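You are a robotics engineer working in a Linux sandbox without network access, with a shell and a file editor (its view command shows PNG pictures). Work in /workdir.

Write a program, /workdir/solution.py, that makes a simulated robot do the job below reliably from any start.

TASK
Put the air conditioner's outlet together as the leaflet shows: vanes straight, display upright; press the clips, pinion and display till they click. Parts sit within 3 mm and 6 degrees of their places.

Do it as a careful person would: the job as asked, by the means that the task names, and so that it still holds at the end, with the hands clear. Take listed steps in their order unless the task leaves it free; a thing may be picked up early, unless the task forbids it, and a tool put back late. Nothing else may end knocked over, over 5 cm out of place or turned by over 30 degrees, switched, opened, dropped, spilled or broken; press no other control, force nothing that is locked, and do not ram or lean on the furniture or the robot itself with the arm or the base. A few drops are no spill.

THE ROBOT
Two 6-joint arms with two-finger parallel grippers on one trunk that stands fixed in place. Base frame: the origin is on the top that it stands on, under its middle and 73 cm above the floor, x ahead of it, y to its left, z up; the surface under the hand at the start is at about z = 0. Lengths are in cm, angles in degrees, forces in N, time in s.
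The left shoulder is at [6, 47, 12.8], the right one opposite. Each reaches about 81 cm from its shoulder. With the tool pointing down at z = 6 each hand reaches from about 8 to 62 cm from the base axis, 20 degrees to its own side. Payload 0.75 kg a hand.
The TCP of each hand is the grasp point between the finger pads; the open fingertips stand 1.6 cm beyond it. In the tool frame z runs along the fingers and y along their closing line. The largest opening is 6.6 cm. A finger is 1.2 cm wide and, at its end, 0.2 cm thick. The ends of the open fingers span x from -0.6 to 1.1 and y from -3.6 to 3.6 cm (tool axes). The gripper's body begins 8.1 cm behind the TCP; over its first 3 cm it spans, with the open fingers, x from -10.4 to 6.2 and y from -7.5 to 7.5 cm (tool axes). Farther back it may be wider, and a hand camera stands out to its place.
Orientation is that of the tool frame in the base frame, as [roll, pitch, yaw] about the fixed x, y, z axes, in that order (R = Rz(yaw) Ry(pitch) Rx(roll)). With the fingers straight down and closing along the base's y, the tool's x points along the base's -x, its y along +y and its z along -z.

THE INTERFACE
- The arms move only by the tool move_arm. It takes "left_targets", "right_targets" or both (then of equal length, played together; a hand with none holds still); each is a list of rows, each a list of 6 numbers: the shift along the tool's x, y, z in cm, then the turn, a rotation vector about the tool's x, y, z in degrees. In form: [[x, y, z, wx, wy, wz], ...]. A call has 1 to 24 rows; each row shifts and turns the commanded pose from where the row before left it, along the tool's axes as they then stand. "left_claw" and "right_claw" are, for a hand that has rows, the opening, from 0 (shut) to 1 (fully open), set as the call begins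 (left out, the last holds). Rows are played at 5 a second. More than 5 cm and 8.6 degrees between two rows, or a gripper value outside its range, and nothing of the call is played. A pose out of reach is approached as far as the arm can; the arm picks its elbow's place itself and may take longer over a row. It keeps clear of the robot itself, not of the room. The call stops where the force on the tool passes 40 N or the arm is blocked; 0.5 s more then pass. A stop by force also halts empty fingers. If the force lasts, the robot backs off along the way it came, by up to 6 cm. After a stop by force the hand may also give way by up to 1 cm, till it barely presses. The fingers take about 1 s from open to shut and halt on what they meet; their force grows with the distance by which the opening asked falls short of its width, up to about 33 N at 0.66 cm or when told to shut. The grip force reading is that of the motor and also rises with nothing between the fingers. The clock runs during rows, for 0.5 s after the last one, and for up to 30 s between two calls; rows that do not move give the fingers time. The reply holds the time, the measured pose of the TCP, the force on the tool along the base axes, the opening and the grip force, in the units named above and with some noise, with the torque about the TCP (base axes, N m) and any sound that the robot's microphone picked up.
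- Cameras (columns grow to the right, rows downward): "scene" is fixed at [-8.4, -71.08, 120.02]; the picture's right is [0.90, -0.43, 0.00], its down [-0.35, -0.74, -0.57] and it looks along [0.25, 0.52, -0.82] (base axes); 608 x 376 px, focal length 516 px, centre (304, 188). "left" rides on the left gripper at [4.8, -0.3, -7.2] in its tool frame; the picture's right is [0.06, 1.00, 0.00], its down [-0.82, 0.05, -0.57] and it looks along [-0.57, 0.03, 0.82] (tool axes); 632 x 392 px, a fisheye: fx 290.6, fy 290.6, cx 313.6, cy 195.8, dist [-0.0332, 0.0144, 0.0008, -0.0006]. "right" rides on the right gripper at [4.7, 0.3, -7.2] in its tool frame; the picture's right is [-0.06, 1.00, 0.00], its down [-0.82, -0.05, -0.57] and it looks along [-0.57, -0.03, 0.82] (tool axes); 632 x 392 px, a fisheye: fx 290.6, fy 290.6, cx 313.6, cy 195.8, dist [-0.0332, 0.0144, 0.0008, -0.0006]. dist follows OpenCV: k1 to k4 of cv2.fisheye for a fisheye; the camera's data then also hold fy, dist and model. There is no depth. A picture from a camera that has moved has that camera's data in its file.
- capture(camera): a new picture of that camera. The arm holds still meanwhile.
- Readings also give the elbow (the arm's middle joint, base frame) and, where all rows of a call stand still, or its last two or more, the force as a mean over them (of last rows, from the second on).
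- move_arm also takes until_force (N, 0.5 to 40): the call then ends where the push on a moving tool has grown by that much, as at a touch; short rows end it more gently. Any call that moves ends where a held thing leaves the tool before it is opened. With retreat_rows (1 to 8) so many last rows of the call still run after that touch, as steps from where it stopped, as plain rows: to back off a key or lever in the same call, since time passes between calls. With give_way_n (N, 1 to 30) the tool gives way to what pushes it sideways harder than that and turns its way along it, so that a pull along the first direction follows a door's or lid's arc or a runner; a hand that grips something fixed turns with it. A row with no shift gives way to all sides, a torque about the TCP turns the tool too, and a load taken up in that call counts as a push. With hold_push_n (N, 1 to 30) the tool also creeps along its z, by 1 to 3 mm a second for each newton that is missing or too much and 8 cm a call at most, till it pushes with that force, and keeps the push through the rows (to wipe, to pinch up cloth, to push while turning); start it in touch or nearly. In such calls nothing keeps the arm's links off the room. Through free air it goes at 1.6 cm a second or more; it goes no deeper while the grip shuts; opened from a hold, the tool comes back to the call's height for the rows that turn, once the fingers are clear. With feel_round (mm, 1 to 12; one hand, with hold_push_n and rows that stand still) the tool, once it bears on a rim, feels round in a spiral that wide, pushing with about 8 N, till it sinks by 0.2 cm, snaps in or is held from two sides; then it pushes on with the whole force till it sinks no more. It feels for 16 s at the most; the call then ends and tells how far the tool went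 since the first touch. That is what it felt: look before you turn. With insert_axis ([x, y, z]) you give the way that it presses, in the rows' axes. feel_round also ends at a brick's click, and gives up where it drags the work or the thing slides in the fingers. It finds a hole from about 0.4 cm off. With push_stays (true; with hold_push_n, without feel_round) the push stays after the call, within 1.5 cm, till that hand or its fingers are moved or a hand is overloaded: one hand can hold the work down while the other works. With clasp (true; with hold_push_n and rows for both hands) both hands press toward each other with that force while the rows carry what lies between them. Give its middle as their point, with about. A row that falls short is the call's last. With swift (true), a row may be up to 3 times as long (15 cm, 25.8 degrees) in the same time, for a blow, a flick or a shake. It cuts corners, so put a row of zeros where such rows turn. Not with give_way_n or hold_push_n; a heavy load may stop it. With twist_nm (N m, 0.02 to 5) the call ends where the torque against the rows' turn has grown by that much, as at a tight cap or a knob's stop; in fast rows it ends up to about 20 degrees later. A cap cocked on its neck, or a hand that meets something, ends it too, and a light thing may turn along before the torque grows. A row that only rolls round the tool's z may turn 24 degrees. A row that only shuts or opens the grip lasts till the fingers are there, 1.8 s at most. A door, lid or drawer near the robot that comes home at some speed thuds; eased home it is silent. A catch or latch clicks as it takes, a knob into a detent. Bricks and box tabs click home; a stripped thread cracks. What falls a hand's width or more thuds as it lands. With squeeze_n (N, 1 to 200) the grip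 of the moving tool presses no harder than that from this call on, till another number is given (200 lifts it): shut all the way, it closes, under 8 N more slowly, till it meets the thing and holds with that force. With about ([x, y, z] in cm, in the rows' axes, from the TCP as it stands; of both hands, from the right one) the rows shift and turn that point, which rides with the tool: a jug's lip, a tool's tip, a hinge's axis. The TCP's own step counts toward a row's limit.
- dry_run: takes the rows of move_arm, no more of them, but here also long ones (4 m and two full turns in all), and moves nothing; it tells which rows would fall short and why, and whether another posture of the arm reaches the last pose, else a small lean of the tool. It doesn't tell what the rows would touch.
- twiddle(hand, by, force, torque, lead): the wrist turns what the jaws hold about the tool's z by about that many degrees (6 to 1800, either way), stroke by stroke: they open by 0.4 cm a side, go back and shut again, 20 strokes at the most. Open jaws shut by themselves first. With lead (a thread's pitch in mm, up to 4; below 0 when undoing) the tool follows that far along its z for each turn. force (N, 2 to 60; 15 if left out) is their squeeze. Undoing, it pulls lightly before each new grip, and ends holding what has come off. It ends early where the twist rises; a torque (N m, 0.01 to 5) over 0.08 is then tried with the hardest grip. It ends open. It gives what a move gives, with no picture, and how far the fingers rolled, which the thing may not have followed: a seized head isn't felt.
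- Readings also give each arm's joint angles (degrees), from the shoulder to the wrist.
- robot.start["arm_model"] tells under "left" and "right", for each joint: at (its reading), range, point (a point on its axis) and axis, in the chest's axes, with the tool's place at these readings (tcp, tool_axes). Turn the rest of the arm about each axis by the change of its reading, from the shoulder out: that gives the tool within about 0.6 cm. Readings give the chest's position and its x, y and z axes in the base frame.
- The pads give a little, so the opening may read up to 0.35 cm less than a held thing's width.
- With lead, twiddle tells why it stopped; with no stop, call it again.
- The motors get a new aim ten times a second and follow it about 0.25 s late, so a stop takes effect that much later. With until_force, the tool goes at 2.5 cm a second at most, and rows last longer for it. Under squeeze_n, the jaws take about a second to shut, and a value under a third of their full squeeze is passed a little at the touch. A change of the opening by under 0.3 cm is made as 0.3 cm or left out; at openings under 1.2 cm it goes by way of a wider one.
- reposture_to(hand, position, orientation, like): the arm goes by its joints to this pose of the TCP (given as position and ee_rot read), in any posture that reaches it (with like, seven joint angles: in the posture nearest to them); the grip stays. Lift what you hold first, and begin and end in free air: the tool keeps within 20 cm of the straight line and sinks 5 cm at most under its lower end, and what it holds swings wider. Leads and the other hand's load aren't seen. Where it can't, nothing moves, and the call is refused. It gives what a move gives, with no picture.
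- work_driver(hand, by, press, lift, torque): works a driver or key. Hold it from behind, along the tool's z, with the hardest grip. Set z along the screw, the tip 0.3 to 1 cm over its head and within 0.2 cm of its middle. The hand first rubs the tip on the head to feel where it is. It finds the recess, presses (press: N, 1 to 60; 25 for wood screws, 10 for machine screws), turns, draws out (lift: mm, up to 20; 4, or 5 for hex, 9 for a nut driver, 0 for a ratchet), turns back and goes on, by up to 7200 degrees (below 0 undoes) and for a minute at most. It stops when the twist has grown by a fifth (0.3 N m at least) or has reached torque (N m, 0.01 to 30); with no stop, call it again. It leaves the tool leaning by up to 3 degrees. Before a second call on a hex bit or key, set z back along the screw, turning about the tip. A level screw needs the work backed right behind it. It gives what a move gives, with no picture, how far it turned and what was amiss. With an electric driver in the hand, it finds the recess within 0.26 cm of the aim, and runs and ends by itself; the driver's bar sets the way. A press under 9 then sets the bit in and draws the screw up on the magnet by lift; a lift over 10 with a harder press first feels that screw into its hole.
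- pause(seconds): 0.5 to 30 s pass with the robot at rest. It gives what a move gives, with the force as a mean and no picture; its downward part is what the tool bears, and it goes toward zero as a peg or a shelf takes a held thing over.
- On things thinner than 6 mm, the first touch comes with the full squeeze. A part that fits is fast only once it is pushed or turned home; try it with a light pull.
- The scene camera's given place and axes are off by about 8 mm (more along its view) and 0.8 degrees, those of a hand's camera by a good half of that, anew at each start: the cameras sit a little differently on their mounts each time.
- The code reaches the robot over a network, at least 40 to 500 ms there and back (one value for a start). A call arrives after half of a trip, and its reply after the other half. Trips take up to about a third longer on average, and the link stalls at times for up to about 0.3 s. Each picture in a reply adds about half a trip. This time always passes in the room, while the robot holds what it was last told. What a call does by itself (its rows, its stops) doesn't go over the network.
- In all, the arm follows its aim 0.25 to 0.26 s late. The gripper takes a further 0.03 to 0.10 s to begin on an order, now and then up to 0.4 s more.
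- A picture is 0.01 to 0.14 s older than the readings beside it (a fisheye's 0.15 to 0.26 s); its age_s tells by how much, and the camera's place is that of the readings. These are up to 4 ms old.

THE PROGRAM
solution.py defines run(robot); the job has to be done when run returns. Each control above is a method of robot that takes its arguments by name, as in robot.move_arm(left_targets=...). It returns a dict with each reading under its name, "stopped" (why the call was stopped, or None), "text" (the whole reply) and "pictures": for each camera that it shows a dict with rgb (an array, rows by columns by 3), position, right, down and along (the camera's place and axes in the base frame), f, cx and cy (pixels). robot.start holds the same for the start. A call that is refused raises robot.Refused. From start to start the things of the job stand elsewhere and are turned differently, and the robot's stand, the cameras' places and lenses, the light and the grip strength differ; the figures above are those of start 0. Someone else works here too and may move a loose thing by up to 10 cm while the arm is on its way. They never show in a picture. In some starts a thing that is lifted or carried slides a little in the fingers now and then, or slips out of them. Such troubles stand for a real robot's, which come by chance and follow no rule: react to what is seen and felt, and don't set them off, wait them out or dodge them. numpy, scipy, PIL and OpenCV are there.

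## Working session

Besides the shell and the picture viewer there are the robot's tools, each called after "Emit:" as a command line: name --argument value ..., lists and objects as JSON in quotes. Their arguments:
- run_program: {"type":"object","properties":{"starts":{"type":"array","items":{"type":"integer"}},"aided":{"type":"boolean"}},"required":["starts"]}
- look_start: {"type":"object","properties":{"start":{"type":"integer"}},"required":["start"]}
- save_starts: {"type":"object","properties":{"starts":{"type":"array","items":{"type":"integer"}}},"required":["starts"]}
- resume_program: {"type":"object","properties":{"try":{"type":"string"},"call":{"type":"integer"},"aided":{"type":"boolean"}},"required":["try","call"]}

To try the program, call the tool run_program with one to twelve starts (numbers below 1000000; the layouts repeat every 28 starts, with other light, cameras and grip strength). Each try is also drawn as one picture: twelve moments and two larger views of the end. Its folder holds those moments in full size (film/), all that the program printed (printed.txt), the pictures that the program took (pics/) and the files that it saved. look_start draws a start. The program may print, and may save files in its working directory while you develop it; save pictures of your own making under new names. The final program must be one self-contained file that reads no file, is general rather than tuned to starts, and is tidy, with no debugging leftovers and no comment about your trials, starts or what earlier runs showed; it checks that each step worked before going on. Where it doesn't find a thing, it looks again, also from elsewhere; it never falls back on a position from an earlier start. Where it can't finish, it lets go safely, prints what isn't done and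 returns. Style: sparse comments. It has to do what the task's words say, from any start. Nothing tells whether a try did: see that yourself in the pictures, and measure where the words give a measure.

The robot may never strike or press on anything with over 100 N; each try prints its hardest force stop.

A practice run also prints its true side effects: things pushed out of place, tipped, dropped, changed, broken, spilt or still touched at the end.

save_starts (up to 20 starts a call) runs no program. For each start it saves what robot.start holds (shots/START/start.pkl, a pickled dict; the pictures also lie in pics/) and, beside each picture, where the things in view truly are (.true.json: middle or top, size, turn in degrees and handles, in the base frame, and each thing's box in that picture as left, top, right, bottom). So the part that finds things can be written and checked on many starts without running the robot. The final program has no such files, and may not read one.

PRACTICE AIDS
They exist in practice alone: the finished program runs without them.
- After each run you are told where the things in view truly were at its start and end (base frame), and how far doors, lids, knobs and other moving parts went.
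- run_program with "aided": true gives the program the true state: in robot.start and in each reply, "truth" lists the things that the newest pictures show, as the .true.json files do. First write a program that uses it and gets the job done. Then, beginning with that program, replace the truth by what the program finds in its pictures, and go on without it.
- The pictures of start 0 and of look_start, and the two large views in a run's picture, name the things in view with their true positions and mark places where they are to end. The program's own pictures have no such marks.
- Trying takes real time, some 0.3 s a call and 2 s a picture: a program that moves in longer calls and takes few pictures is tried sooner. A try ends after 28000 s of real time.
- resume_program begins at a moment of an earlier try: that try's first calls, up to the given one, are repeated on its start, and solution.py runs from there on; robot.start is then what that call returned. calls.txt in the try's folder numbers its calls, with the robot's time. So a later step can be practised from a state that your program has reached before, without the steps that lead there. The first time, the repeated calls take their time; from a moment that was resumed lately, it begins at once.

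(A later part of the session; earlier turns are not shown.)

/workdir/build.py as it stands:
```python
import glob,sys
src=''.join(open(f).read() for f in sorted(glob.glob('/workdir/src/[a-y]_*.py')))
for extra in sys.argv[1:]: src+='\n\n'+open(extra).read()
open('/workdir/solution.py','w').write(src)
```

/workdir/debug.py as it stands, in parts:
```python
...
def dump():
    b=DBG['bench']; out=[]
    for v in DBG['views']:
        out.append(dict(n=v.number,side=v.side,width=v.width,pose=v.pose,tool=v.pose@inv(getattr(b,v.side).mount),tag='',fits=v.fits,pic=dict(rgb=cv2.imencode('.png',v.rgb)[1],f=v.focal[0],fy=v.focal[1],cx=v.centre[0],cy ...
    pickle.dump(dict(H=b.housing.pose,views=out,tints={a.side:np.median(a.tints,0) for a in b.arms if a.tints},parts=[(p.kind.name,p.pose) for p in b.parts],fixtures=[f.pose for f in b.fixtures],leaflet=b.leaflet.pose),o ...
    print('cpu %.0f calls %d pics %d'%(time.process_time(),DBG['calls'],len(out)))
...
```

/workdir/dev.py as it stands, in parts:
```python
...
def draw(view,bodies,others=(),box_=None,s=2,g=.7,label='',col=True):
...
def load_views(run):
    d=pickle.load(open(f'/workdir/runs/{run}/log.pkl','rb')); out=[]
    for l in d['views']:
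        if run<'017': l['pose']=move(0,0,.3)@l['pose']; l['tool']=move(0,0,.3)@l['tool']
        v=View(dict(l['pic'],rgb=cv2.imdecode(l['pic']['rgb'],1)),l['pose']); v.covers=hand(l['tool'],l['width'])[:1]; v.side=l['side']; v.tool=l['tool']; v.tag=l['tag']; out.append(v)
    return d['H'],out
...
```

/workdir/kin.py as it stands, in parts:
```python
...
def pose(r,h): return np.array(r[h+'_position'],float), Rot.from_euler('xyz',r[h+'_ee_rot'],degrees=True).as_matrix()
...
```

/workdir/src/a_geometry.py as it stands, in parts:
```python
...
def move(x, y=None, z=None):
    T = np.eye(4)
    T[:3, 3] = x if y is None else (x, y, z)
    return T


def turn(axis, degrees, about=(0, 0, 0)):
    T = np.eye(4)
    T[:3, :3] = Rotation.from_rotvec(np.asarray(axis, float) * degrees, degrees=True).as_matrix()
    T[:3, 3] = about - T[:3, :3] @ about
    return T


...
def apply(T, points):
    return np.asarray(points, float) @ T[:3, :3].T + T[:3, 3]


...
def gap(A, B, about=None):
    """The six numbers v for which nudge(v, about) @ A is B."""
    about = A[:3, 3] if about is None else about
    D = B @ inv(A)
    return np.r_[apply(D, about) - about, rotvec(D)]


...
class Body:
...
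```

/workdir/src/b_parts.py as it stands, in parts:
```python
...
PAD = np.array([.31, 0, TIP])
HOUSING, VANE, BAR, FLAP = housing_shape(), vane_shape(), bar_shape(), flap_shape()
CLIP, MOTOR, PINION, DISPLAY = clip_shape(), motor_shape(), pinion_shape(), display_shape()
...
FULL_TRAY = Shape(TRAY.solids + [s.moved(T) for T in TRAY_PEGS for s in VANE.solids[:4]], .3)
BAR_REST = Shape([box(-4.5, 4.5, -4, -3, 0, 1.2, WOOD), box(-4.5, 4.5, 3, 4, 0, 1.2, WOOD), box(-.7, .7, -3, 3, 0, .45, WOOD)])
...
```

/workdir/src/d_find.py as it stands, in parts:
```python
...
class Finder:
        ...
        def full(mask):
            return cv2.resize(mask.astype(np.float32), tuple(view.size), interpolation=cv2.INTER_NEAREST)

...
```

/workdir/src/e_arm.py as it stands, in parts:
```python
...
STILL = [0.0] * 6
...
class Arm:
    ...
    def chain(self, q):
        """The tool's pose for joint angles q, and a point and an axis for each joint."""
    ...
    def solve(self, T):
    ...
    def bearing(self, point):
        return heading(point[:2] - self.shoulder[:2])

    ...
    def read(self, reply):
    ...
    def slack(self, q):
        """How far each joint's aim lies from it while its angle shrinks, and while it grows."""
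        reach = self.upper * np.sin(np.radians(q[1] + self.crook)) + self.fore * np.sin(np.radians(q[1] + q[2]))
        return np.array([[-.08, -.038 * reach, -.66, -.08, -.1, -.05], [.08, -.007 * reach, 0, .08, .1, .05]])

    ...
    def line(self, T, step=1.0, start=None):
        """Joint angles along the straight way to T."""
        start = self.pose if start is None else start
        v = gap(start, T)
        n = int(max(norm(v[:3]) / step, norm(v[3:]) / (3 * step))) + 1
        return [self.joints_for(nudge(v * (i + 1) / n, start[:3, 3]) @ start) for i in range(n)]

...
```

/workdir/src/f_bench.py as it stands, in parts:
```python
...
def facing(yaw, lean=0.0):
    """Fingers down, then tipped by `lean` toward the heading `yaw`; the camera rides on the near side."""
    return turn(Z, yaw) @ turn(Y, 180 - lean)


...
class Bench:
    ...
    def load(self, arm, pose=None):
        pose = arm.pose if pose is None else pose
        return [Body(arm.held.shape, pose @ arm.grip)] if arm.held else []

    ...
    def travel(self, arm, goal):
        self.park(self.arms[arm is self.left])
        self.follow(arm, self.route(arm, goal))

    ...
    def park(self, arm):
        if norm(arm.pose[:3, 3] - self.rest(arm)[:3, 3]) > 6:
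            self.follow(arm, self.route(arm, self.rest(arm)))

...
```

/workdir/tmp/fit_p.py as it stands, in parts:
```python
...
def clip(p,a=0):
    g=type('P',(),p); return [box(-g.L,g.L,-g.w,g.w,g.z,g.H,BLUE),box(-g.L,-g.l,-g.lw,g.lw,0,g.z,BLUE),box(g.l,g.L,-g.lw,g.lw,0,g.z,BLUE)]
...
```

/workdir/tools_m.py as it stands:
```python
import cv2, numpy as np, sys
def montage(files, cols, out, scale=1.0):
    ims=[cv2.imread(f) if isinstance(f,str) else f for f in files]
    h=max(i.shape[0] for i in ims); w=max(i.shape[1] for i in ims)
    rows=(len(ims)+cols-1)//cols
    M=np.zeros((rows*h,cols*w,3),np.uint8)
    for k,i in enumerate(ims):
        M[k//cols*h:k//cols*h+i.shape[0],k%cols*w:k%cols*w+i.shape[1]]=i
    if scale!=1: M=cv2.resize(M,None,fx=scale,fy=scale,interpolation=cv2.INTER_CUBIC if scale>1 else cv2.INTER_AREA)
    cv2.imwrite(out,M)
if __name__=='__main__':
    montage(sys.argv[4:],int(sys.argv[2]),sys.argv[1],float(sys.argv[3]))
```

Emit:
run_program --starts '[0,9,21]'

```text
start 0: the program ran to its end; ended at 448 s after 294 calls; force stops 0; side effects: none; picture: runs/017_start0/film.png
truly, at the start (base frame, cm): air vane middle [22.9, 42.9, 3.5], turned -76.0 degrees; air vane middle [23.9, 38.8, 3.5], turned -76.0 degrees; air vane middle [24.9, 34.7, 3.5], turned -76.0 degrees; air vane middle [26.0, 30.6, 3.5], turned -76.0 degrees; air vane middle [31.4, 45.0, 3.5], turned -76.0 degrees; air vane middle [32.4, 40.9, 3.5], turned -76.0 degrees; air vane middle [33.5, 36.9, 3.5], turned -76.0 degrees; air vane middle [34.5, 32.8, 3.5], turned -76.0 degrees; link bar middle [14.5, -24.4, 1.2], turned -15.0 degrees; link bar middle [38.8, -30.8, 1.2], turned -8.0 degrees; louvre flap middle [41.8, 5.3, 1.6],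 turned -98.0 degrees; swing motor middle [8.5, -12.9, 1.5], turned 8.0 degrees; bearing clip middle [38.3, -26.1, 0.6], turned -58.0 degrees; bearing clip middle [13.1, 4.2, 0.6], turned 68.0 degrees; drive pinion middle [55.0, -31.3, 0.9], turned -172.0 degrees; display module middle [32.3, -41.0, 1.1], turned 98.0 degrees
truly, at the end (base frame, cm): air vane middle [22.2, 44.0, 3.5], turned -80.0 degrees; air vane middle [29.8, 8.4, 3.5], turned -92.0 degrees; air vane middle [29.8, 12.0, 3.5], turned -90.0 degrees; air vane middle [29.8, 15.4, 3.5], turned -92.0 degrees; air vane middle [30.9, 45.5, 3.5], turned -80.0 degrees; air vane middle [31.6, 41.4, 3.5], turned -80.0 degrees; air vane middle [32.3, 37.2, 3.5], turned -80.0 degrees; air vane middle [33.1, 33.1, 3.5], turned -80.0 degrees; link bar middle [14.5, -24.4, 1.2], turned -15.0 degrees; link bar middle [38.8, -30.8, 1.2], turned -8.0 degrees; louvre flap middle [41.8, 5.3, 1.6], turned -98.0 degrees; swing motor middle [8.5, -12.9, 1.5], turned 8.0 degrees; bearing clip middle [38.3, -26.1, 0.6], turned -58.0 degrees; bearing clip middle [13.1, 4.2, 0.6], turned 68.0 degrees; drive pinion middle [55.0, -31.3, 0.9], turned -172.0 degrees; display module middle [32.3, -41.0, 1.1], turned 98.0 degrees
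-0.11] w 0.14

[65 l H 0.78 d[0.12 0.08 0.41] r0.17]
     check VANE 0.46 sup 0.77 shown 0.94 [ 0.01  0.03  0.   -0.47  0.18 -0.5 ]
     check VANE 0.15 sup 0.21 shown 0.84 [-0.04 -0.02  0.   -0.05  0.11 -0.89]
     check VANE 0.10 sup 0.17 shown 0.79 [ 0.03  0.05 -0.   -0.06  0.11  0.25]
   ends [ 0.01 -0.06  0.07  0.43 -0.15  0.34]
plan left (np.float64(-0.0), np.float64(0.0)) 0
[66 l H 0.90 d[0.19 0.09 0.4 ] r0.10]
     check VANE 0.66 sup 0.80 shown 1.00 [-0.43  0.85  0.02 -0.18  0.3  -3.45]
[67 l H 0.91 d[-0.05  0.09  0.15] r0.11]
     check VANE 0.69 sup 0.83 shown 1.00 [-0.01 -0.    0.01 -0.15  0.08 -0.15]
picked 0.14 33.0
[68 l H 0.89 d[0.07 0.22 0.31] r0.08]
     grip 0.66 [ 0.02 -0.01 -0.   -0.35 -0.15 -1.35] w 0.14
[69 l H 0.78 d[0.19 0.23 0.27] r0.10]
     grip 0.66 [-0.    0.    0.04 -0.22  0.03 -0.31] w 0.14
   miss [ 0.08  0.02 -1.23  0.07  0.31 -0.32]
   align True 3 [ 0.04  0.01  0.04  0.08 -0.08  0.25]
[70 l H 0.80 d[0.01 0.14 0.26] r0.05]
     grip 0.66 [-0.01 -0.   -0.05  0.02  0.33  0.33] w 0.14
   miss [ 0.05  0.   -0.04  0.09 -0.44  0.56]
   align False 5 [ 0.02 -0.12  0.02 -0.   -0.52  0.41]
[71 l H 0.79 d[-0.02  0.26  0.14] r0.04]
     grip 0.67 [-0.01 -0.   -0.01 -0.07  0.35  0.08] w 0.14
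   miss [ 0.03 -0.15 -0.   -0.09 -0.86  0.47]
   align False 5 [ 0.12 -0.13  0.15 -0.16 -0.92  0.68]
[72 l H 0.79 d[0.19 0.1  0.39] r0.04]
     grip 0.69 [ 0.01  0.   -0.02  0.11 -0.07  0.05] w 0.14
   miss [ 0.1  -0.14  0.09 -0.05 -0.84  0.66]
   align False 5 [ 0.12 -0.02  0.06 -0.12 -0.16  0.22]
   sink 1.7 -0.04 [-0.09  0.    1.66  0.11  0.15 -0.2 ] [ 2.7 -3.3  4.8]
   sink 1.3 -0.07 [-0.04 -0.06  1.23  0.02  0.11 -0.08] [ 1.5 -1.6  4.2]
   sink 0.9 0.02 [-0.03 -0.1   0.92 -0.01  0.05 -0.05] [ 1.  -0.8  4.8]
   sink 0.5 0.06 [-0.05 -0.05  0.56  0.08  0.09 -0.04] [ 2.2 -1.6  5.6]
   sink 0.1 -0.08 [-0.02 -0.1   0.02  0.08  0.08  0.02] [ 2.4 -3.1  4.5]
   sink -0.1 0.10 [-0.02 -0.11  0.    0.03  0.05  0.02] [ 2.6 -3.   9.5]
[73 l H 0.75 d[-0.03  0.35  0.34] r0.09]
     grip 0.68 [ 0.02 -0.   -0.02 -0.52 -0.13 -0.01] w 0.14

[74 l H 0.79 d[-0.02  0.    0.31] r0.07]
     check VANE 0.43 sup 0.72 shown 0.91 [ 0.02 -0.01  0.   -0.6   0.16 -1.97]
     check VANE 0.15 sup 0.21 shown 0.75 [ 0.03  0.04  0.01 -0.06 -0.04 -0.09]
     check VANE 0.17 sup 0.21 shown 0.77 [-0.03  0.03 -0.   -0.09 -0.08  1.31]
     check VANE 0.15 sup 0.19 shown 0.79 [ 0.15 -0.27 -0.01 -0.12 -0.2   0.3 ]
   ends [-0.03 -0.05  0.06  0.57 -0.09  0.07]
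cpu 55 calls 151 pics 75

start 9: the program ran to its end; ended at 460 s after 310 calls; force stops 0; side effects: none; picture: runs/017_start9/film.png
truly, at the start (base frame, cm): air vane middle [19.2, 39.5, 3.5], turned -89.0 degrees; air vane middle [19.3, 35.3, 3.5], turned -89.0 degrees; air vane middle [19.4, 31.1, 3.5], turned -89.0 degrees; air vane middle [19.5, 26.9, 3.5], turned -89.0 degrees; air vane middle [28.0, 39.7, 3.5], turned -89.0 degrees; air vane middle [28.1, 35.5, 3.5], turned -89.0 degrees; air vane middle [28.2, 31.3, 3.5], turned -89.0 degrees; air vane middle [28.3, 27.1, 3.5], turned -89.0 degrees; link bar middle [15.4, -20.7, 1.6], turned -179.0 degrees; link bar middle [24.9, -4.9, 2.0], turned -76.0 degrees; louvre flap middle [42.1, -0.4, 1.6], turned -92.0 degrees; swing motor middle [54.3, -34.5, 1.5], turned -136.0 degrees; bearing clip middle [12.4, -16.5, 0.6], turned 39.0 degrees; bearing clip middle [19.5, -28.0, 0.6], turned -41.0 degrees; drive pinion middle [40.1, -21.3, 0.9], turned 117.0 degrees; display module middle [39.2, -29.2, 1.1], turned -118.0 degrees
truly, at the end (base frame, cm): air vane middle [19.2, 39.4, 3.5], turned -92.0 degrees; air vane middle [29.8, 3.4, 3.5], turned -91.0 degrees; air vane middle [29.8, 7.0, 3.5], turned -90.0 degrees; air vane middle [29.8, 10.5, 3.5], turned -89.0 degrees; air vane middle [28.0, 39.0, 3.5], turned -92.0 degrees; air vane middle [27.8, 34.9, 3.5], turned -91.0 degrees; air vane middle [27.6, 30.7, 3.5], turned -91.0 degrees; air vane middle [27.4, 26.5, 3.5], turned -90.0 degrees; link bar middle [15.4, -20.7, 1.6], turned -179.0 degrees; link bar middle [24.5, -11.4, 2.0], turned -76.0 degrees; louvre flap middle [42.1, -0.4, 1.6], turned -92.0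 degrees; swing motor middle [54.3, -34.5, 1.5], turned -136.0 degrees; bearing clip middle [12.4, -16.5, 0.6], turned 39.0 degrees; bearing clip middle [19.5, -28.0, 0.6], turned -41.0 degrees; drive pinion middle [40.1, -21.3, 0.9], turned 117.0 degrees; display module middle [39.2, -29.2, 1.1], turned -118.0 degrees
 H 0.79 d[-0.15  0.18 -0.13] r0.22]
     grip 0.67 [ 0.01 -0.01 -0.01 -0.55 -0.05 -0.1 ] w 0.13

[70 l H 0.79 d[-0.18  0.23 -0.15] r0.12]
     check VANE 0.37 sup 0.68 shown 0.95 [ 0.02 -0.02  0.04 -0.45  0.22 -0.22]
     check VANE 0.21 sup 0.31 shown 0.79 [-0.01 -0.03  0.   -0.42  0.03 -0.46]
   ends [-0.01 -0.02  0.02  0.44 -0.33  0.26]
plan left (np.float64(-0.0), np.float64(0.0)) 0
[71 l H 0.67 d[-0.18 -0.17  0.02] r0.06]
     check VANE 0.57 sup 0.71 shown 1.00 [-0.18 -0.02  0.02 -0.28  0.27 -2.51]
     check VANE 0.28 sup 0.45 shown 0.80 [ 0.07  0.05  0.01  0.01 -0.02  1.15]
     check VANE 0.16 sup 0.33 shown 0.74 [-0.29 -0.3  -0.08 -0.16 -0.15 13.85]
picked 0.13 33.0
[72 l H 0.83 d[-0.05  0.   -0.24] r0.05]
     grip 0.65 [-0.02 -0.   -0.06 -0.07 -0.01 -0.21] w 0.13
[73 l H 0.77 d[0.1  0.15 0.17] r0.12]
     grip 0.63 [-0.01  0.    0.01 -0.1   0.15  0.12] w 0.13
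   miss [-0.07 -0.1  -0.98 -0.12  0.08  0.36]
   align False 5 [ 0.04 -0.09  0.   -0.45 -0.13  0.25]
[74 l H 0.79 d[ 0.02  0.09 -0.24] r0.05]
     grip 0.66 [-0.01  0.01 -0.01  0.09  0.38  0.04] w 0.13
   miss [ 0.05 -0.1   0.02 -0.42 -0.53  0.28]
   align True 2 [ 0.    0.04 -0.04 -0.19 -0.43  0.29]
[75 l H 0.80 d[-0.04  0.16 -0.14] r0.03]
     grip 0.68 [ 0.09 -0.01  0.13 -0.19  1.44 -0.14] w 0.13
   miss [ 0.17  0.02  0.1  -0.43 -1.87  0.13]
   align True 2 [ 0.01  0.02 -0.08 -0.45 -0.07  0.08]
[76 l H 0.81 d[-0.08  0.2  -0.26] r0.09]
     grip 0.68 [-0.   -0.    0.03  0.01 -0.2  -0.22] w 0.13
   miss [ 0.01 -0.   -0.02 -0.52  0.12 -0.12]
   sink 1.7 0.02 [-0.03  0.04  1.72  0.37 -0.19  0.06] [ 1.6 -1.3  4.3]
   sink 1.3 -0.08 [-0.03  0.02  1.22  0.24 -0.2   0.06] [ 0.4 -2.3  3.8]
   sink 0.9 -0.10 [ 0.01 -0.03  0.8   0.26 -0.21  0.14] [ 1.4 -1.6  5. ]
   sink 0.5 -0.04 [-0.03 -0.01  0.46  0.22 -0.2   0.13] [ 0.6 -0.6  5.3]
   sink 0.1 0.01 [ 0.   -0.04  0.1   0.18 -0.22  0.12] [ 0.9 -1.4  7.1]
   sink -0.1 0.18 [ 0.02 -0.11  0.07 -0.07 -0.41  0.17] [ 2.2 -5.3 14.8]
[77 l H 0.77 d[-0.24 -0.11 -0.2 ] r0.07]
     grip 0.67 [-0.05  0.   -0.02 -0.78  1.01 -0.09] w 0.13

[78 l H 0.80 d[-0.07 -0.1  -0.08] r0.16]
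     check VANE 0.36 sup 0.71 shown 0.87 [ 0.01  0.02 -0.01 -0.9   0.04 -1.02]
     check VANE 0.19 sup 0.23 shown 0.74 [-0.13 -0.19 -0.02 -0.1  -0.16  6.2 ]
     check VANE 0.18 sup 0.23 shown 0.74 [-0.16 -0.2  -0.02 -0.1  -0.14  6.44]
     check VANE 0.15 sup 0.24 shown 0.73 [ 0.28 -0.19  0.02 -0.05  0.16  3.44]
   ends [-0.02 -0.07  0.07  0.75  0.6   0.28]
cpu 57 calls 164 pics 79

start 21: the program ran to its end; ended at 575 s after 329 calls; force stops 0; side effects: none; picture: runs/017_start21/film.png
truly, at the start (base frame, cm): air vane middle [22.5, 39.4, 3.5], turned -89.0 degrees; air vane middle [22.6, 35.2, 3.5], turned -89.0 degrees; air vane middle [22.6, 31.0, 3.5], turned -89.0 degrees; air vane middle [22.7, 26.8, 3.5], turned -89.0 degrees; air vane middle [31.3, 39.5, 3.5], turned -89.0 degrees; air vane middle [31.4, 35.3, 3.5], turned -89.0 degrees; air vane middle [31.4, 31.1, 3.5], turned -89.0 degrees; air vane middle [31.5, 26.9, 3.5], turned -89.0 degrees; link bar middle [19.8, -32.0, 0.6], turned 57.0 degrees; link bar middle [44.3, -28.9, 1.2], turned 6.0 degrees; louvre flap middle [44.4, -1.5, 1.6], turned -83.0 degrees; swing motor middle [16.6, -18.3, 1.5], turned -158.0 degrees; bearing clip middle [12.7, -27.5, 0.6], turned -108.0 degrees; bearing clip middle [61.5, -29.5, 0.6], turned 55.0 degrees; drive pinion middle [15.3, -9.6, 0.9], turned 103.0 degrees; display module middle [39.4, -44.1, 1.1], turned 164.0 degrees
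truly, at the end (base frame, cm): air vane middle [22.0, 40.3, 3.5], turned -93.0 degrees; air vane middle [29.8, 3.5, 3.5], turned -87.0 degrees; air vane middle [29.8, 6.9, 3.5], turned -92.0 degrees; air vane middle [29.8, 10.5, 3.5], turned -91.0 degrees; air vane middle [30.8, 39.9, 3.5], turned -93.0 degrees; air vane middle [30.6, 35.7, 3.5], turned -93.0 degrees; air vane middle [30.4, 31.5, 3.5], turned -92.0 degrees; air vane middle [30.2, 27.4, 3.5], turned -92.0 degrees; link bar middle [19.8, -32.0, 0.6], turned 57.0 degrees; link bar middle [44.3, -28.9, 1.2], turned 6.0 degrees; louvre flap middle [44.4, -1.5, 1.6], turned -83.0 degrees; swing motor middle [16.6, -18.3, 1.5], turned -158.0 degrees; bearing clip middle [12.7, -27.5, 0.6], turned -108.0 degrees; bearing clip middle [61.5, -29.5, 0.6], turned 55.0 degrees; drive pinion middle [15.3, -9.6, 0.9], turned 103.0 degrees; display module middle [39.4, -44.1, 1.1], turned 164.0 degrees
1 l H 0.82 d[0.32 0.46 0.17] r0.16]
     check VANE 0.43 sup 0.73 shown 0.88 [-0.02 -0.01 -0.01 -1.   -0.01 -2.19]
     check VANE 0.21 sup 0.27 shown 0.83 [-0.29 -0.05 -0.02 -0.05 -0.01 -2.81]
     check VANE 0.18 sup 0.25 shown 0.89 [ -0.15   0.4   -0.03  -0.32  -0.26 -16.56]
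   ends [ 0.01 -0.05  0.09  0.86  0.37  0.  ]
plan left (np.float64(-0.0), np.float64(0.0)) 0
[72 l H 0.82 d[-0.06  0.57 -0.16] r0.05]
     check VANE 0.61 sup 0.72 shown 1.00 [-0.33  0.74  0.02 -0.25  0.35 -3.  ]
     check VANE 0.07 sup 0.18 shown 0.73 [-0.    0.    0.   -0.23  0.03 -0.27]
     check VANE 0.06 sup 0.13 shown 0.72 [ 0.52  0.04 -0.01  0.1   0.02 10.43]
[73 l H 0.73 d[ 0.04  0.1  -0.1 ] r0.05]
     check VANE 0.65 sup 0.79 shown 1.00 [ 0.01 -0.04  0.02  0.03  0.09 -0.2 ]
     check VANE 0.11 sup 0.23 shown 0.87 [-0.54 -0.61 -0.06  0.06  0.1   2.63]
     check VANE 0.04 sup 0.11 shown 0.82 [0.72 0.1  0.01 0.19 0.06 2.95]
picked 0.15 33.1
[74 l H 0.84 d[0.18 0.31 0.44] r0.06]
     grip 0.60 [ 0.02 -0.01 -0.02  0.17  0.27 -0.76] w 0.15
[75 l H 0.80 d[-0.05  0.4  -0.11] r0.05]
     grip 0.63 [-0.02 -0.   -0.02 -0.09  0.34  0.02] w 0.15
   miss [-0.03  0.02 -0.89 -0.02 -0.27  0.06]
   align False 5 [-0.04 -0.12  0.14 -0.52 -0.59 -0.41]
[76 l H 0.80 d[-0.06  0.4   0.09] r0.07]
     grip 0.64 [-0.   -0.    0.01  0.02 -0.06  0.05] w 0.15
   miss [-0.04 -0.16  0.14 -0.52 -0.51 -0.38]
   align True 3 [ 0.04 -0.01  0.05 -0.49 -0.53 -0.36]
[77 l H 0.81 d[ 0.08  0.51 -0.04] r0.04]
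     grip 0.65 [-0.   -0.   -0.   -0.03  0.01 -0.02] w 0.15
   miss [ 0.03 -0.06  0.05 -0.58 -0.53 -0.38]
   align True 4 [-0.    0.01  0.11 -0.42 -0.52 -0.4 ]
[78 l H 0.81 d[ 0.05  0.47 -0.04] r0.02]
     grip 0.67 [-0.   -0.    0.   -0.12  0.07 -0.14] w 0.15
   miss [-0.   -0.05  0.11 -0.61 -0.55 -0.52]
   align False 5 [-0.16 -0.13  0.1  -0.65 -0.62 -0.51]
   sink 1.7 0.05 [0.2  0.03 1.75 0.33 0.46 0.49] [ 3.9 -6.2 10. ]
   sink 1.3 0.45 [ 0.2  -0.02  1.76  0.21  0.39  0.48] [ 3.2 -3.6 13.2]
[79 l H 0.81 d[0.29 0.4  0.04] r0.03]
     grip 0.68 [-0.01  0.02  0.   -0.5   0.16  0.13] w 0.15

[80 l H 0.85 d[0.08 0.72 0.21] r0.13]
     check VANE 0.28 sup 0.36 shown 0.80 [-0.83 -0.1  -0.03 -0.38  0.14 -2.57]
     check VANE 0.18 sup 0.21 shown 0.64 [-0.2   0.46  0.    0.12 -0.13 -8.6 ]
     check VANE 0.21 sup 0.27 shown 0.83 [-0.1  -0.13  0.03 -0.01  0.29  9.38]
     check VANE 0.20 sup 0.26 shown 0.84 [ 0.04 -0.07  0.01 -0.    0.27 -0.61]
   ends [0.23 0.07 1.76 0.74 0.49 0.37]
cpu 50 calls 173 pics 81
```

```bash
cd /workdir && export OMP_NUM_THREADS=1 OPENBLAS_NUM_THREADS=1; sed 's/np.float64//g' runs/017_start21/printed.txt | cut -c1-150 | grep -v "check VANE 0.[012]" | sed -n 1,125p; python3 - <<'E'
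exec(open('dev.py').read())
d=pickle.load(open('runs/017_start21/log.pkl','rb')); H,V=load_views('017_start21')
SH={n:globals()[n] for n in 'HOUSING VANE BAR FLAP CLIP MOTOR PINION DISPLAY FULL_TRAY BAR_REST'.split()}
ims=[]
for i in (72,73,74,75,78,79):
    v=V[i]; f=[x for x in d['views'][i]['fits'] if x[0]=='VANE'][0]
    ims.append(draw(v,[Body(VANE,v.pose@f[1])],box_=(190,0,440,250),s=2.5,label=i,g=.55))
montage(ims,3,'tmp/m.png')
E
```

```text
[6 l H 0.85 d[ 2.86 -2.02 -0.88] r0.08]
[7 l H 0.83 d[ 3.14 -0.38 -0.18] r0.22]
[8 l H 0.82 d[ 1.35  0.37 -0.28] r0.10]
[9 l H 0.82 d[ 0.77  1.66 -1.25] r0.30]
[10 l H 0.84 d[-1.32  0.78 -0.15] r0.14]
[11 l H 0.86 d[-1.6   0.88 -0.04] r0.05]
[12 l H 0.79 d[ 0.27  0.58 -0.31] r0.09]
[13 l H 0.82 d[-0.19  0.38 -0.28] r0.02]
[20 r H 0.84 d[-6.64 -2.25  0.67] r0.19]
[21 r H 0.89 d[-2.82 -0.8   0.22] r0.15]
[22 r H 0.84 d[-1.25 -0.16  0.1 ] r0.10]
[23 r H 0.91 d[-1.05  1.54  1.76] r0.22]
[24 r H 0.90 d[ 1.09 -0.32 -0.04] r0.07]
[25 r H 0.87 d[ 0.47 -0.34 -0.57] r0.05]
[26 r H 0.82 d[-0.5  -0.33  0.05] r0.08]
[27 r H 0.74 d[-0.17  0.11  0.03] r0.01]
H [27.26 -2.15  0.  ] -0.5477073633430473
[28 r]
[29 r]
[30 r]
[31 r H 0.85 d[-0.11  0.43  0.29] r0.11]
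[32 r]
[33 r H 0.81 d[-0.09 -0.57 -0.15] r0.10]
[34 l H 0.86 d[0.46 0.39 0.2 ] r0.05]
[35 r H 0.86 d[ 0.07 -0.19 -0.04] r0.05]
[36 l H 0.82 d[0.56 0.76 0.12] r0.13]
[37 r H 0.84 d[ 0.57 -0.2   0.45] r0.13]
[38 l]
[39 r]
[40 l H 0.78 d[ 0.03  1.4  -0.19] r0.22]
[41 r H 0.83 d[0.53 0.19 0.03] r0.12]
[42 l H 0.80 d[0.56 0.85 0.07] r0.13]
[43 r]
[44 r H 0.81 d[ 0.11 -0.2   0.01] r0.15]
[45 r H 0.92 d[ 0.49 -0.57  0.17] r0.14]
[46 l H 0.79 d[0.4  0.77 0.02] r0.07]
[47 r]
[48 r H 0.85 d[0.68 0.23 0.02] r0.09]
[49 l H 0.79 d[0.19 0.64 0.22] r0.13]
[50 r]
[51 r H 0.87 d[1.05 0.23 0.21] r0.07]
[52 l H 0.82 d[0.31 0.85 0.2 ] r0.16]
[53 r]
     check DISPLAY 0.77 sup 0.94 shown 1.00 [ 0.04  0.07  0.02  0.    0.2  -0.24]
[54 r]
     check CLIP 0.67 sup 0.97 shown 1.00 [-0.08 -0.22 -0.05  0.17  0.13  0.73]
     check CLIP 0.63 sup 0.95 shown 1.00 [ 0.03 -0.01 -0.08  0.26  0.35 -6.93]
     check CLIP 0.24 sup 0.63 shown 1.00 [ 0.03  0.   -0.05  0.18  0.25  0.99]
[55 r H 0.75 d[ 0.32 -0.58 -0.02] r0.09]
     check BAR 0.92 sup 0.96 shown 1.00 [ 0.14 -0.12 -0.25 -2.25 -0.73 -0.95]
vane (array([22.97, 26.95,  3.58]), 0, 0)
vane (array([22.97, 31.15,  3.58]), 0, 0)
vane (array([22.96, 35.35,  3.57]), 0, 0)
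vane (array([22.96, 39.55,  3.57]), 0, 0)
vane (array([31.77, 26.96,  3.61]), 0, 0)
vane (array([31.77, 31.16,  3.61]), 0, 0)
vane (array([31.76, 35.36,  3.6 ]), 0, 0)
vane (array([31.76, 39.56,  3.6 ]), 0, 0)
link bar (array([ 19.68, -31.81,   0.58]), -23, 105)
link bar (array([ 44.14, -28.97,   1.27]), 96, 0)
flap (array([44.14, -1.28,  1.81]), 6, 1)
clip (array([ 12.55, -27.19,   0.56]), -15, 90)
clip (array([ 61.48, -29.6 ,   0.44]), 148, 90)
motor (array([ 16.52, -18.15,   1.43]), -69, 0)
pinion (array([15.24, -9.38,  0.82]), 167, 0)
display (array([ 39.19, -44.08,   1.1 ]), -107, 0)
leaflet [50.8 -0.5  0. ] 6 cpu 37.997158708
plan left ((-0.0), (0.0)) 0
[56 l H 0.76 d[-0.4   0.47  0.04] r0.13]
     check VANE 0.70 sup 0.81 shown 1.00 [-0.   -0.03  0.02 -0.22  0.17 -0.07]
picked 0.15 32.8
[57 l H 0.80 d[0.03 0.56 0.18] r0.13]
     grip 0.65 [-0.02 -0.02 -0.03 -0.65  0.41 -0.65] w 0.15
[58 l H 0.79 d[-0.04  0.53 -0.02] r0.05]
     grip 0.65 [-0.01 -0.    0.02 -0.08  0.07 -0.  ] w 0.15
   miss [-0.09  0.03 -0.95 -0.21 -0.11 -0.08]
   align True 3 [-0.04  0.   -0.09 -0.12 -0.08 -0.11]
[59 l H 0.80 d[-0.29  0.55  0.02] r0.04]
     grip 0.67 [ 0.01 -0.   -0.01 -0.02 -0.17 -0.03] w 0.15
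   miss [-0.01 -0.06 -0.1  -0.22  0.08 -0.14]
   align True 3 [-0.04  0.01 -0.06 -0.15  0.07 -0.14]
[60 l H 0.81 d[-0.09  0.51  0.1 ] r0.04]
     grip 0.67 [ 0.02  0.   -0.02 -0.02 -0.12  0.03] w 0.15
   miss [-0.02 -0.05 -0.09 -0.24  0.22 -0.13]
   align True 1 [ 0.02 -0.03  0.03 -0.25  0.17 -0.04]
[61 l H 0.81 d[ 0.1   0.41 -0.08] r0.02]
     grip 0.67 [ 0.01 -0.   -0.   -0.07 -0.18 -0.05] w 0.15
   miss [ 0.01 -0.07  0.04 -0.35  0.38 -0.13]
   align False 5 [-0.08  0.08 -0.1  -0.26  0.41 -0.12]
   sink 1.7 0.05 [ 0.05 -0.07  1.75  0.33 -0.35  0.1 ] [ 1.4 -0.4  5.3]
   sink 1.3 -0.18 [-0.02 -0.09  1.12  0.5  -0.24  0.04] [0.7 0.4 5.5]
   sink 0.9 0.03 [ 0.01 -0.08  0.93  0.59 -0.17  0.07] [-0.2 -0.6  5.1]
   sink 0.5 0.01 [-0.01 -0.09  0.5   0.53 -0.23  0.03] [ 0.8 -1.7  5.9]
   sink 0.1 -0.01 [-0.01 -0.09  0.09  0.53 -0.23  0.03] [-0.4 -1.1  6.2]
   sink -0.1 0.19 [ 0.   -0.1   0.09  0.43 -0.27 -0.06] [ 1.7 -3.1 14.1]
[62 l H 0.75 d[-0.03  0.37  0.13] r0.10]
     grip 0.60 [-0.02  0.02  0.03 -0.22  0.13  0.31] w 0.15
r_width: 0.15
left_gripper_force: 32.6
left_joint angles: [57.0, 20.8, 0.0, 95.5, 1.1, 64.4, 52.7]
left_elbow: [14.78, 33.4, 38.7]
right_position: [30.14, -47.33, 17.52]
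right_ee_rot: [-176.1, -0.2, -174.9]
right_ft_force: [1.6, -0.7, -0.2]
right_moment: [-0.03, -0.02, -0.02]
right_gripper_width: 6.61
right_gripper_force: 0.0
right_joint angles: [2.5, -21.4, 0.0, 121.9, -4.0, 79.6, -1.9]
right_elbow: [0.6, -47.2, 42.9]
left joints allow a turn about the tool's z of: [220.0, -120.0]
chest position: [-0.0, 0.01, 12.81]
chest axes: [[1.0, 0.0, 0.0001], [0.0, 1.0, 0.0001], [-0.0001, -0.0001, 1.0]]
[63 l H 0.79 d[0.25 0.64 0.49] r0.18]
     check VANE 0.45 sup 0.74 shown 0.98 [-0.   -0.    0.01 -0.71  0.14 -0.72]
     check VANE 0.43 sup 0.72 shown 0.98 [0.43 0.19 0.07 0.18 0.15 7.07]
   ends [ 0.02 -0.03  0.07  0.7  -0.17 -0.35]
plan left ((-0.0), (0.0)) 0
[64 l H 0.79 d[-0.2   0.21  0.13] r0.09]
     check VANE 0.62 sup 0.73 shown 1.00 [-0.14  0.27  0.02 -0.19  0.28 -1.28]
picked 0.15 33.1
[65 l H 0.85 d[ 0.14  0.35 -0.09] r0.09]
     grip 0.63 [ 0.01 -0.   -0.05 -0.17  0.62 -1.06] w 0.15
[66 l H 0.81 d[-0.24  0.42 -0.14] r0.04]
     grip 0.65 [ 0.01 -0.01 -0.01 -0.4   0.03 -0.42] w 0.15
   miss [ 0.06  0.09 -0.85 -0.45 -0.24 -0.36]
```

View /workdir/tmp/m.png

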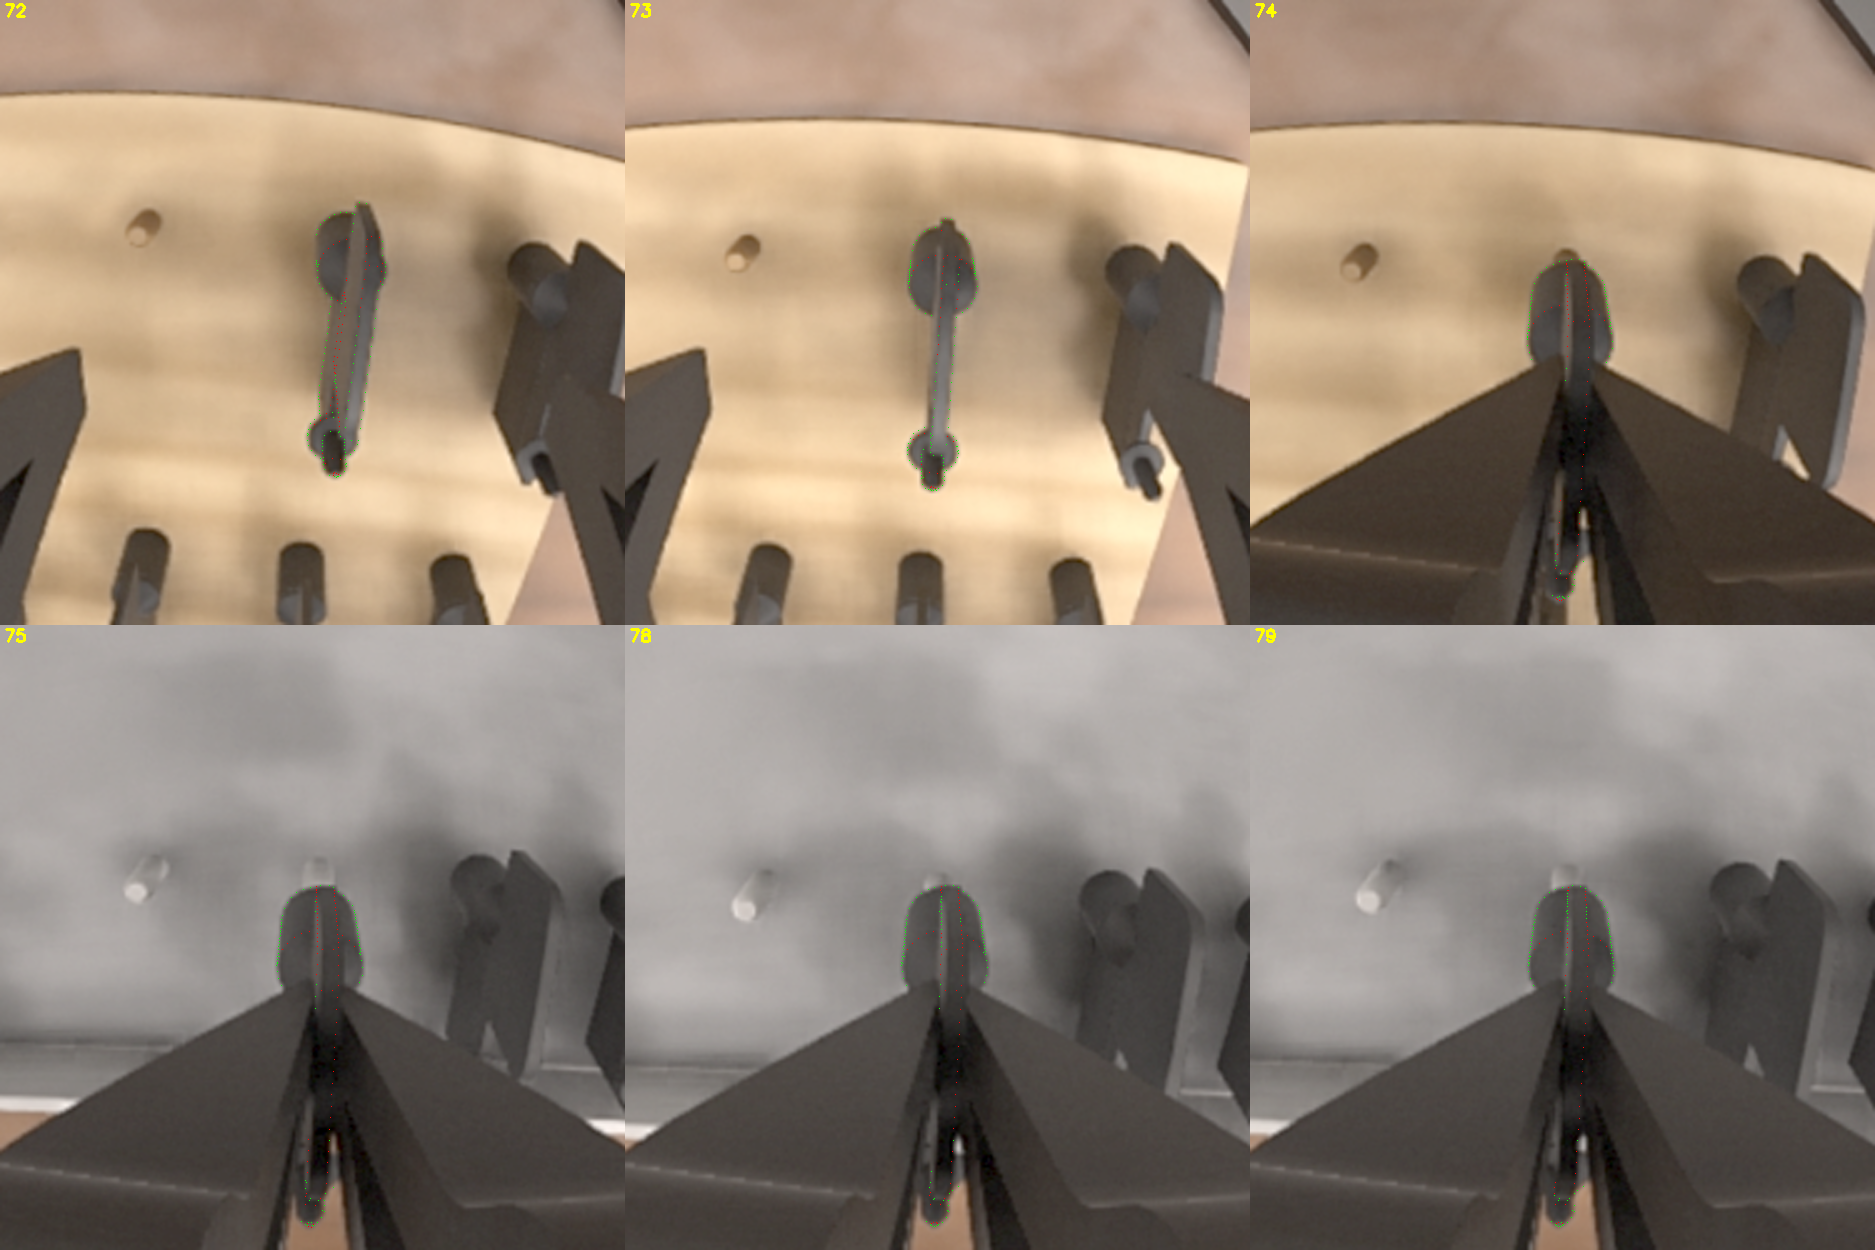

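```bash
cd /workdir && cat > tmp/t5.py <<'E'
import pickle
def run(robot):
    b=Bench(robot); b.park(b.left); arm=b.right; log={}
    b.leaflet.pose=move(100,0,0)
    T=move(28,-8,12)@facing(0); rad=apply(turn(Z,arm.bearing(T[:3,3])),X); lat=np.cross(Z,rad)
    def seq(name,steps):
        b.travel(arm,move(3*Z)@T); R=arm.chain(arm.aim)[0][:3,:3]
        def go(shifts):
            rows=[[float(v) for v in (*(np.array(s)@R),0,0,0)] for s in shifts]+[STILL]
            arm.read(robot.move_arm(right_targets=rows))
        go([-.5*Z]*6); P=arm.pose; c=np.zeros(3); out=[]
        for s in steps:
            go(s); c+=np.sum(s,0); g=gap(P,arm.pose,apply(P,PAD+3*Z))
            out.append([c@rad,c@lat,c[2],g[:3]@rad,g[:3]@lat,g[2],*arm.q])
        log[name]=np.array(out); arm.aim=arm.q+np.clip(arm.solve(arm.chain(arm.aim)[0]@move((c-3*Z)@R))-arm.q,*arm.slack(arm.q))
    sg=[1]*16+[-1]*16
    seq('lat',[[.025*s*lat] for s in sg])
    seq('lat+down',[[.025*s*lat-.15*Z] for s in sg])
    seq('lat+blip',[[.025*s*lat+.3*Z,-.3*Z] for s in sg])
    seq('rad+down',[[.025*s*rad-.15*Z] for s in sg])
    seq('rad',[[.04*s*rad] for s in sg])
    seq('down.3',[[-.3*Z] for s in sg[:20]])
    seq('updown',[[1.5*Z,1.0*Z,0*Z,-1.0*Z,-.7*Z,-.5*Z,-.3*Z] for s in sg[:12]])
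    seq('up',[[.15*Z] for s in sg])
    pickle.dump(log,open('log.pkl','wb'))
E
python3 build.py tmp/t5.py; cat >> dev.py <<'E'
def plot(series,w=460,h=300,title=''):
    im=np.full((h,w,3),255,np.uint8); al=np.concatenate([np.ravel(s) for s in series]); lo,hi=al.min(),al.max()+1e-9
    step=10**np.floor(np.log10(hi-lo)-.3)
    for t in np.arange(np.ceil(lo/step),hi/step)*step:
        y=int(h-10-(t-lo)/(hi-lo)*(h-30)); cv2.line(im,(0,y),(w,y),(225,225,225)); cv2.putText(im,'%g'%round(t,4),(0,y),0,.35,(90,90,90))
    for s,c in zip(series,[(0,0,0),(0,0,220),(220,0,0),(0,150,0),(200,0,200),(0,150,200)]):
        p=np.c_[np.linspace(35,w-5,len(s)),h-10-(np.array(s)-lo)/(hi-lo)*(h-30)].astype(int); cv2.polylines(im,[p],False,c,1,cv2.LINE_AA)
        for u in p: cv2.circle(im,tuple(u),2,c,-1)
    cv2.putText(im,title,(60,14),0,.5,(0,0,0)); return im
E
```

```text
(no output)
```

Emit:
run_program --starts '[0]'

```text
start 0: the program ran to its end; ended at 288 s after 250 calls; force stops 0; side effects: none; picture: runs/018_start0/film.png
truly, at the start (base frame, cm): air vane middle [22.9, 42.9, 3.5], turned -76.0 degrees; air vane middle [23.9, 38.8, 3.5], turned -76.0 degrees; air vane middle [24.9, 34.7, 3.5], turned -76.0 degrees; air vane middle [26.0, 30.6, 3.5], turned -76.0 degrees; air vane middle [31.4, 45.0, 3.5], turned -76.0 degrees; air vane middle [32.4, 40.9, 3.5], turned -76.0 degrees; air vane middle [33.5, 36.9, 3.5], turned -76.0 degrees; air vane middle [34.5, 32.8, 3.5], turned -76.0 degrees; link bar middle [14.5, -24.4, 1.2], turned -15.0 degrees; link bar middle [38.8, -30.8, 1.2], turned -8.0 degrees; louvre flap middle [41.8, 5.3, 1.6], turned -98.0 degrees; swing motor middle [8.5, -12.9, 1.5], turned 8.0 degrees; bearing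 clip middle [38.3, -26.1, 0.6], turned -58.0 degrees; bearing clip middle [13.1, 4.2, 0.6], turned 68.0 degrees; drive pinion middle [55.0, -31.3, 0.9], turned -172.0 degrees; display module middle [32.3, -41.0, 1.1], turned 98.0 degrees
truly, at the end (base frame, cm): air vane middle [22.9, 42.9, 3.5], turned -76.0 degrees; air vane middle [23.9, 38.8, 3.5], turned -76.0 degrees; air vane middle [24.9, 34.7, 3.5], turned -76.0 degrees; air vane middle [26.0, 30.6, 3.5], turned -76.0 degrees; air vane middle [31.4, 45.0, 3.5], turned -76.0 degrees; air vane middle [32.4, 40.9, 3.5], turned -76.0 degrees; air vane middle [33.5, 36.9, 3.5], turned -76.0 degrees; air vane middle [34.5, 32.8, 3.5], turned -76.0 degrees; link bar middle [14.5, -24.4, 1.2], turned -15.0 degrees; link bar middle [38.8, -30.8, 1.2], turned -8.0 degrees; louvre flap middle [41.8, 5.3, 1.6], turned -98.0 degrees; swing motor middle [8.5, -12.9, 1.5], turned 8.0 degrees; bearing clip middle [38.3, -26.1, 0.6], turned -58.0 degrees; bearing clip middle [13.1, 4.2, 0.6], turned 68.0 degrees; drive pinion middle [55.0, -31.3, 0.9], turned -172.0 degrees; display module middle [32.3, -41.0, 1.1], turned 98.0 degrees
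```

```bash
cd /workdir && python3 - <<'E'
exec(open('dev.py').read())
L=pickle.load(open('runs/018_start0/log.pkl','rb')); ims=[]
for k,a in L.items():
    ims.append(plot([10*a[:,0 if 'rad' in k else 1],10*a[:,3],10*a[:,4],10*(a[:,5]-a[:,2])],title=k+' cmd k, rad r, lat b, zerr g (mm)'))
    q=a[:,6:]-a[0,6:]; 
    if 'down' in k and k!='updown' or k=='up': q=q-np.outer(np.linspace(0,1,len(q)),q[-1]*[0,1,1,0,1,0])
    ims.append(plot(list(q.T),title='q0 k q1 r q2 b q3 g q4 m q5 y'))
montage(ims,4,'tmp/m.png')
E
```

```text
(no output)
```

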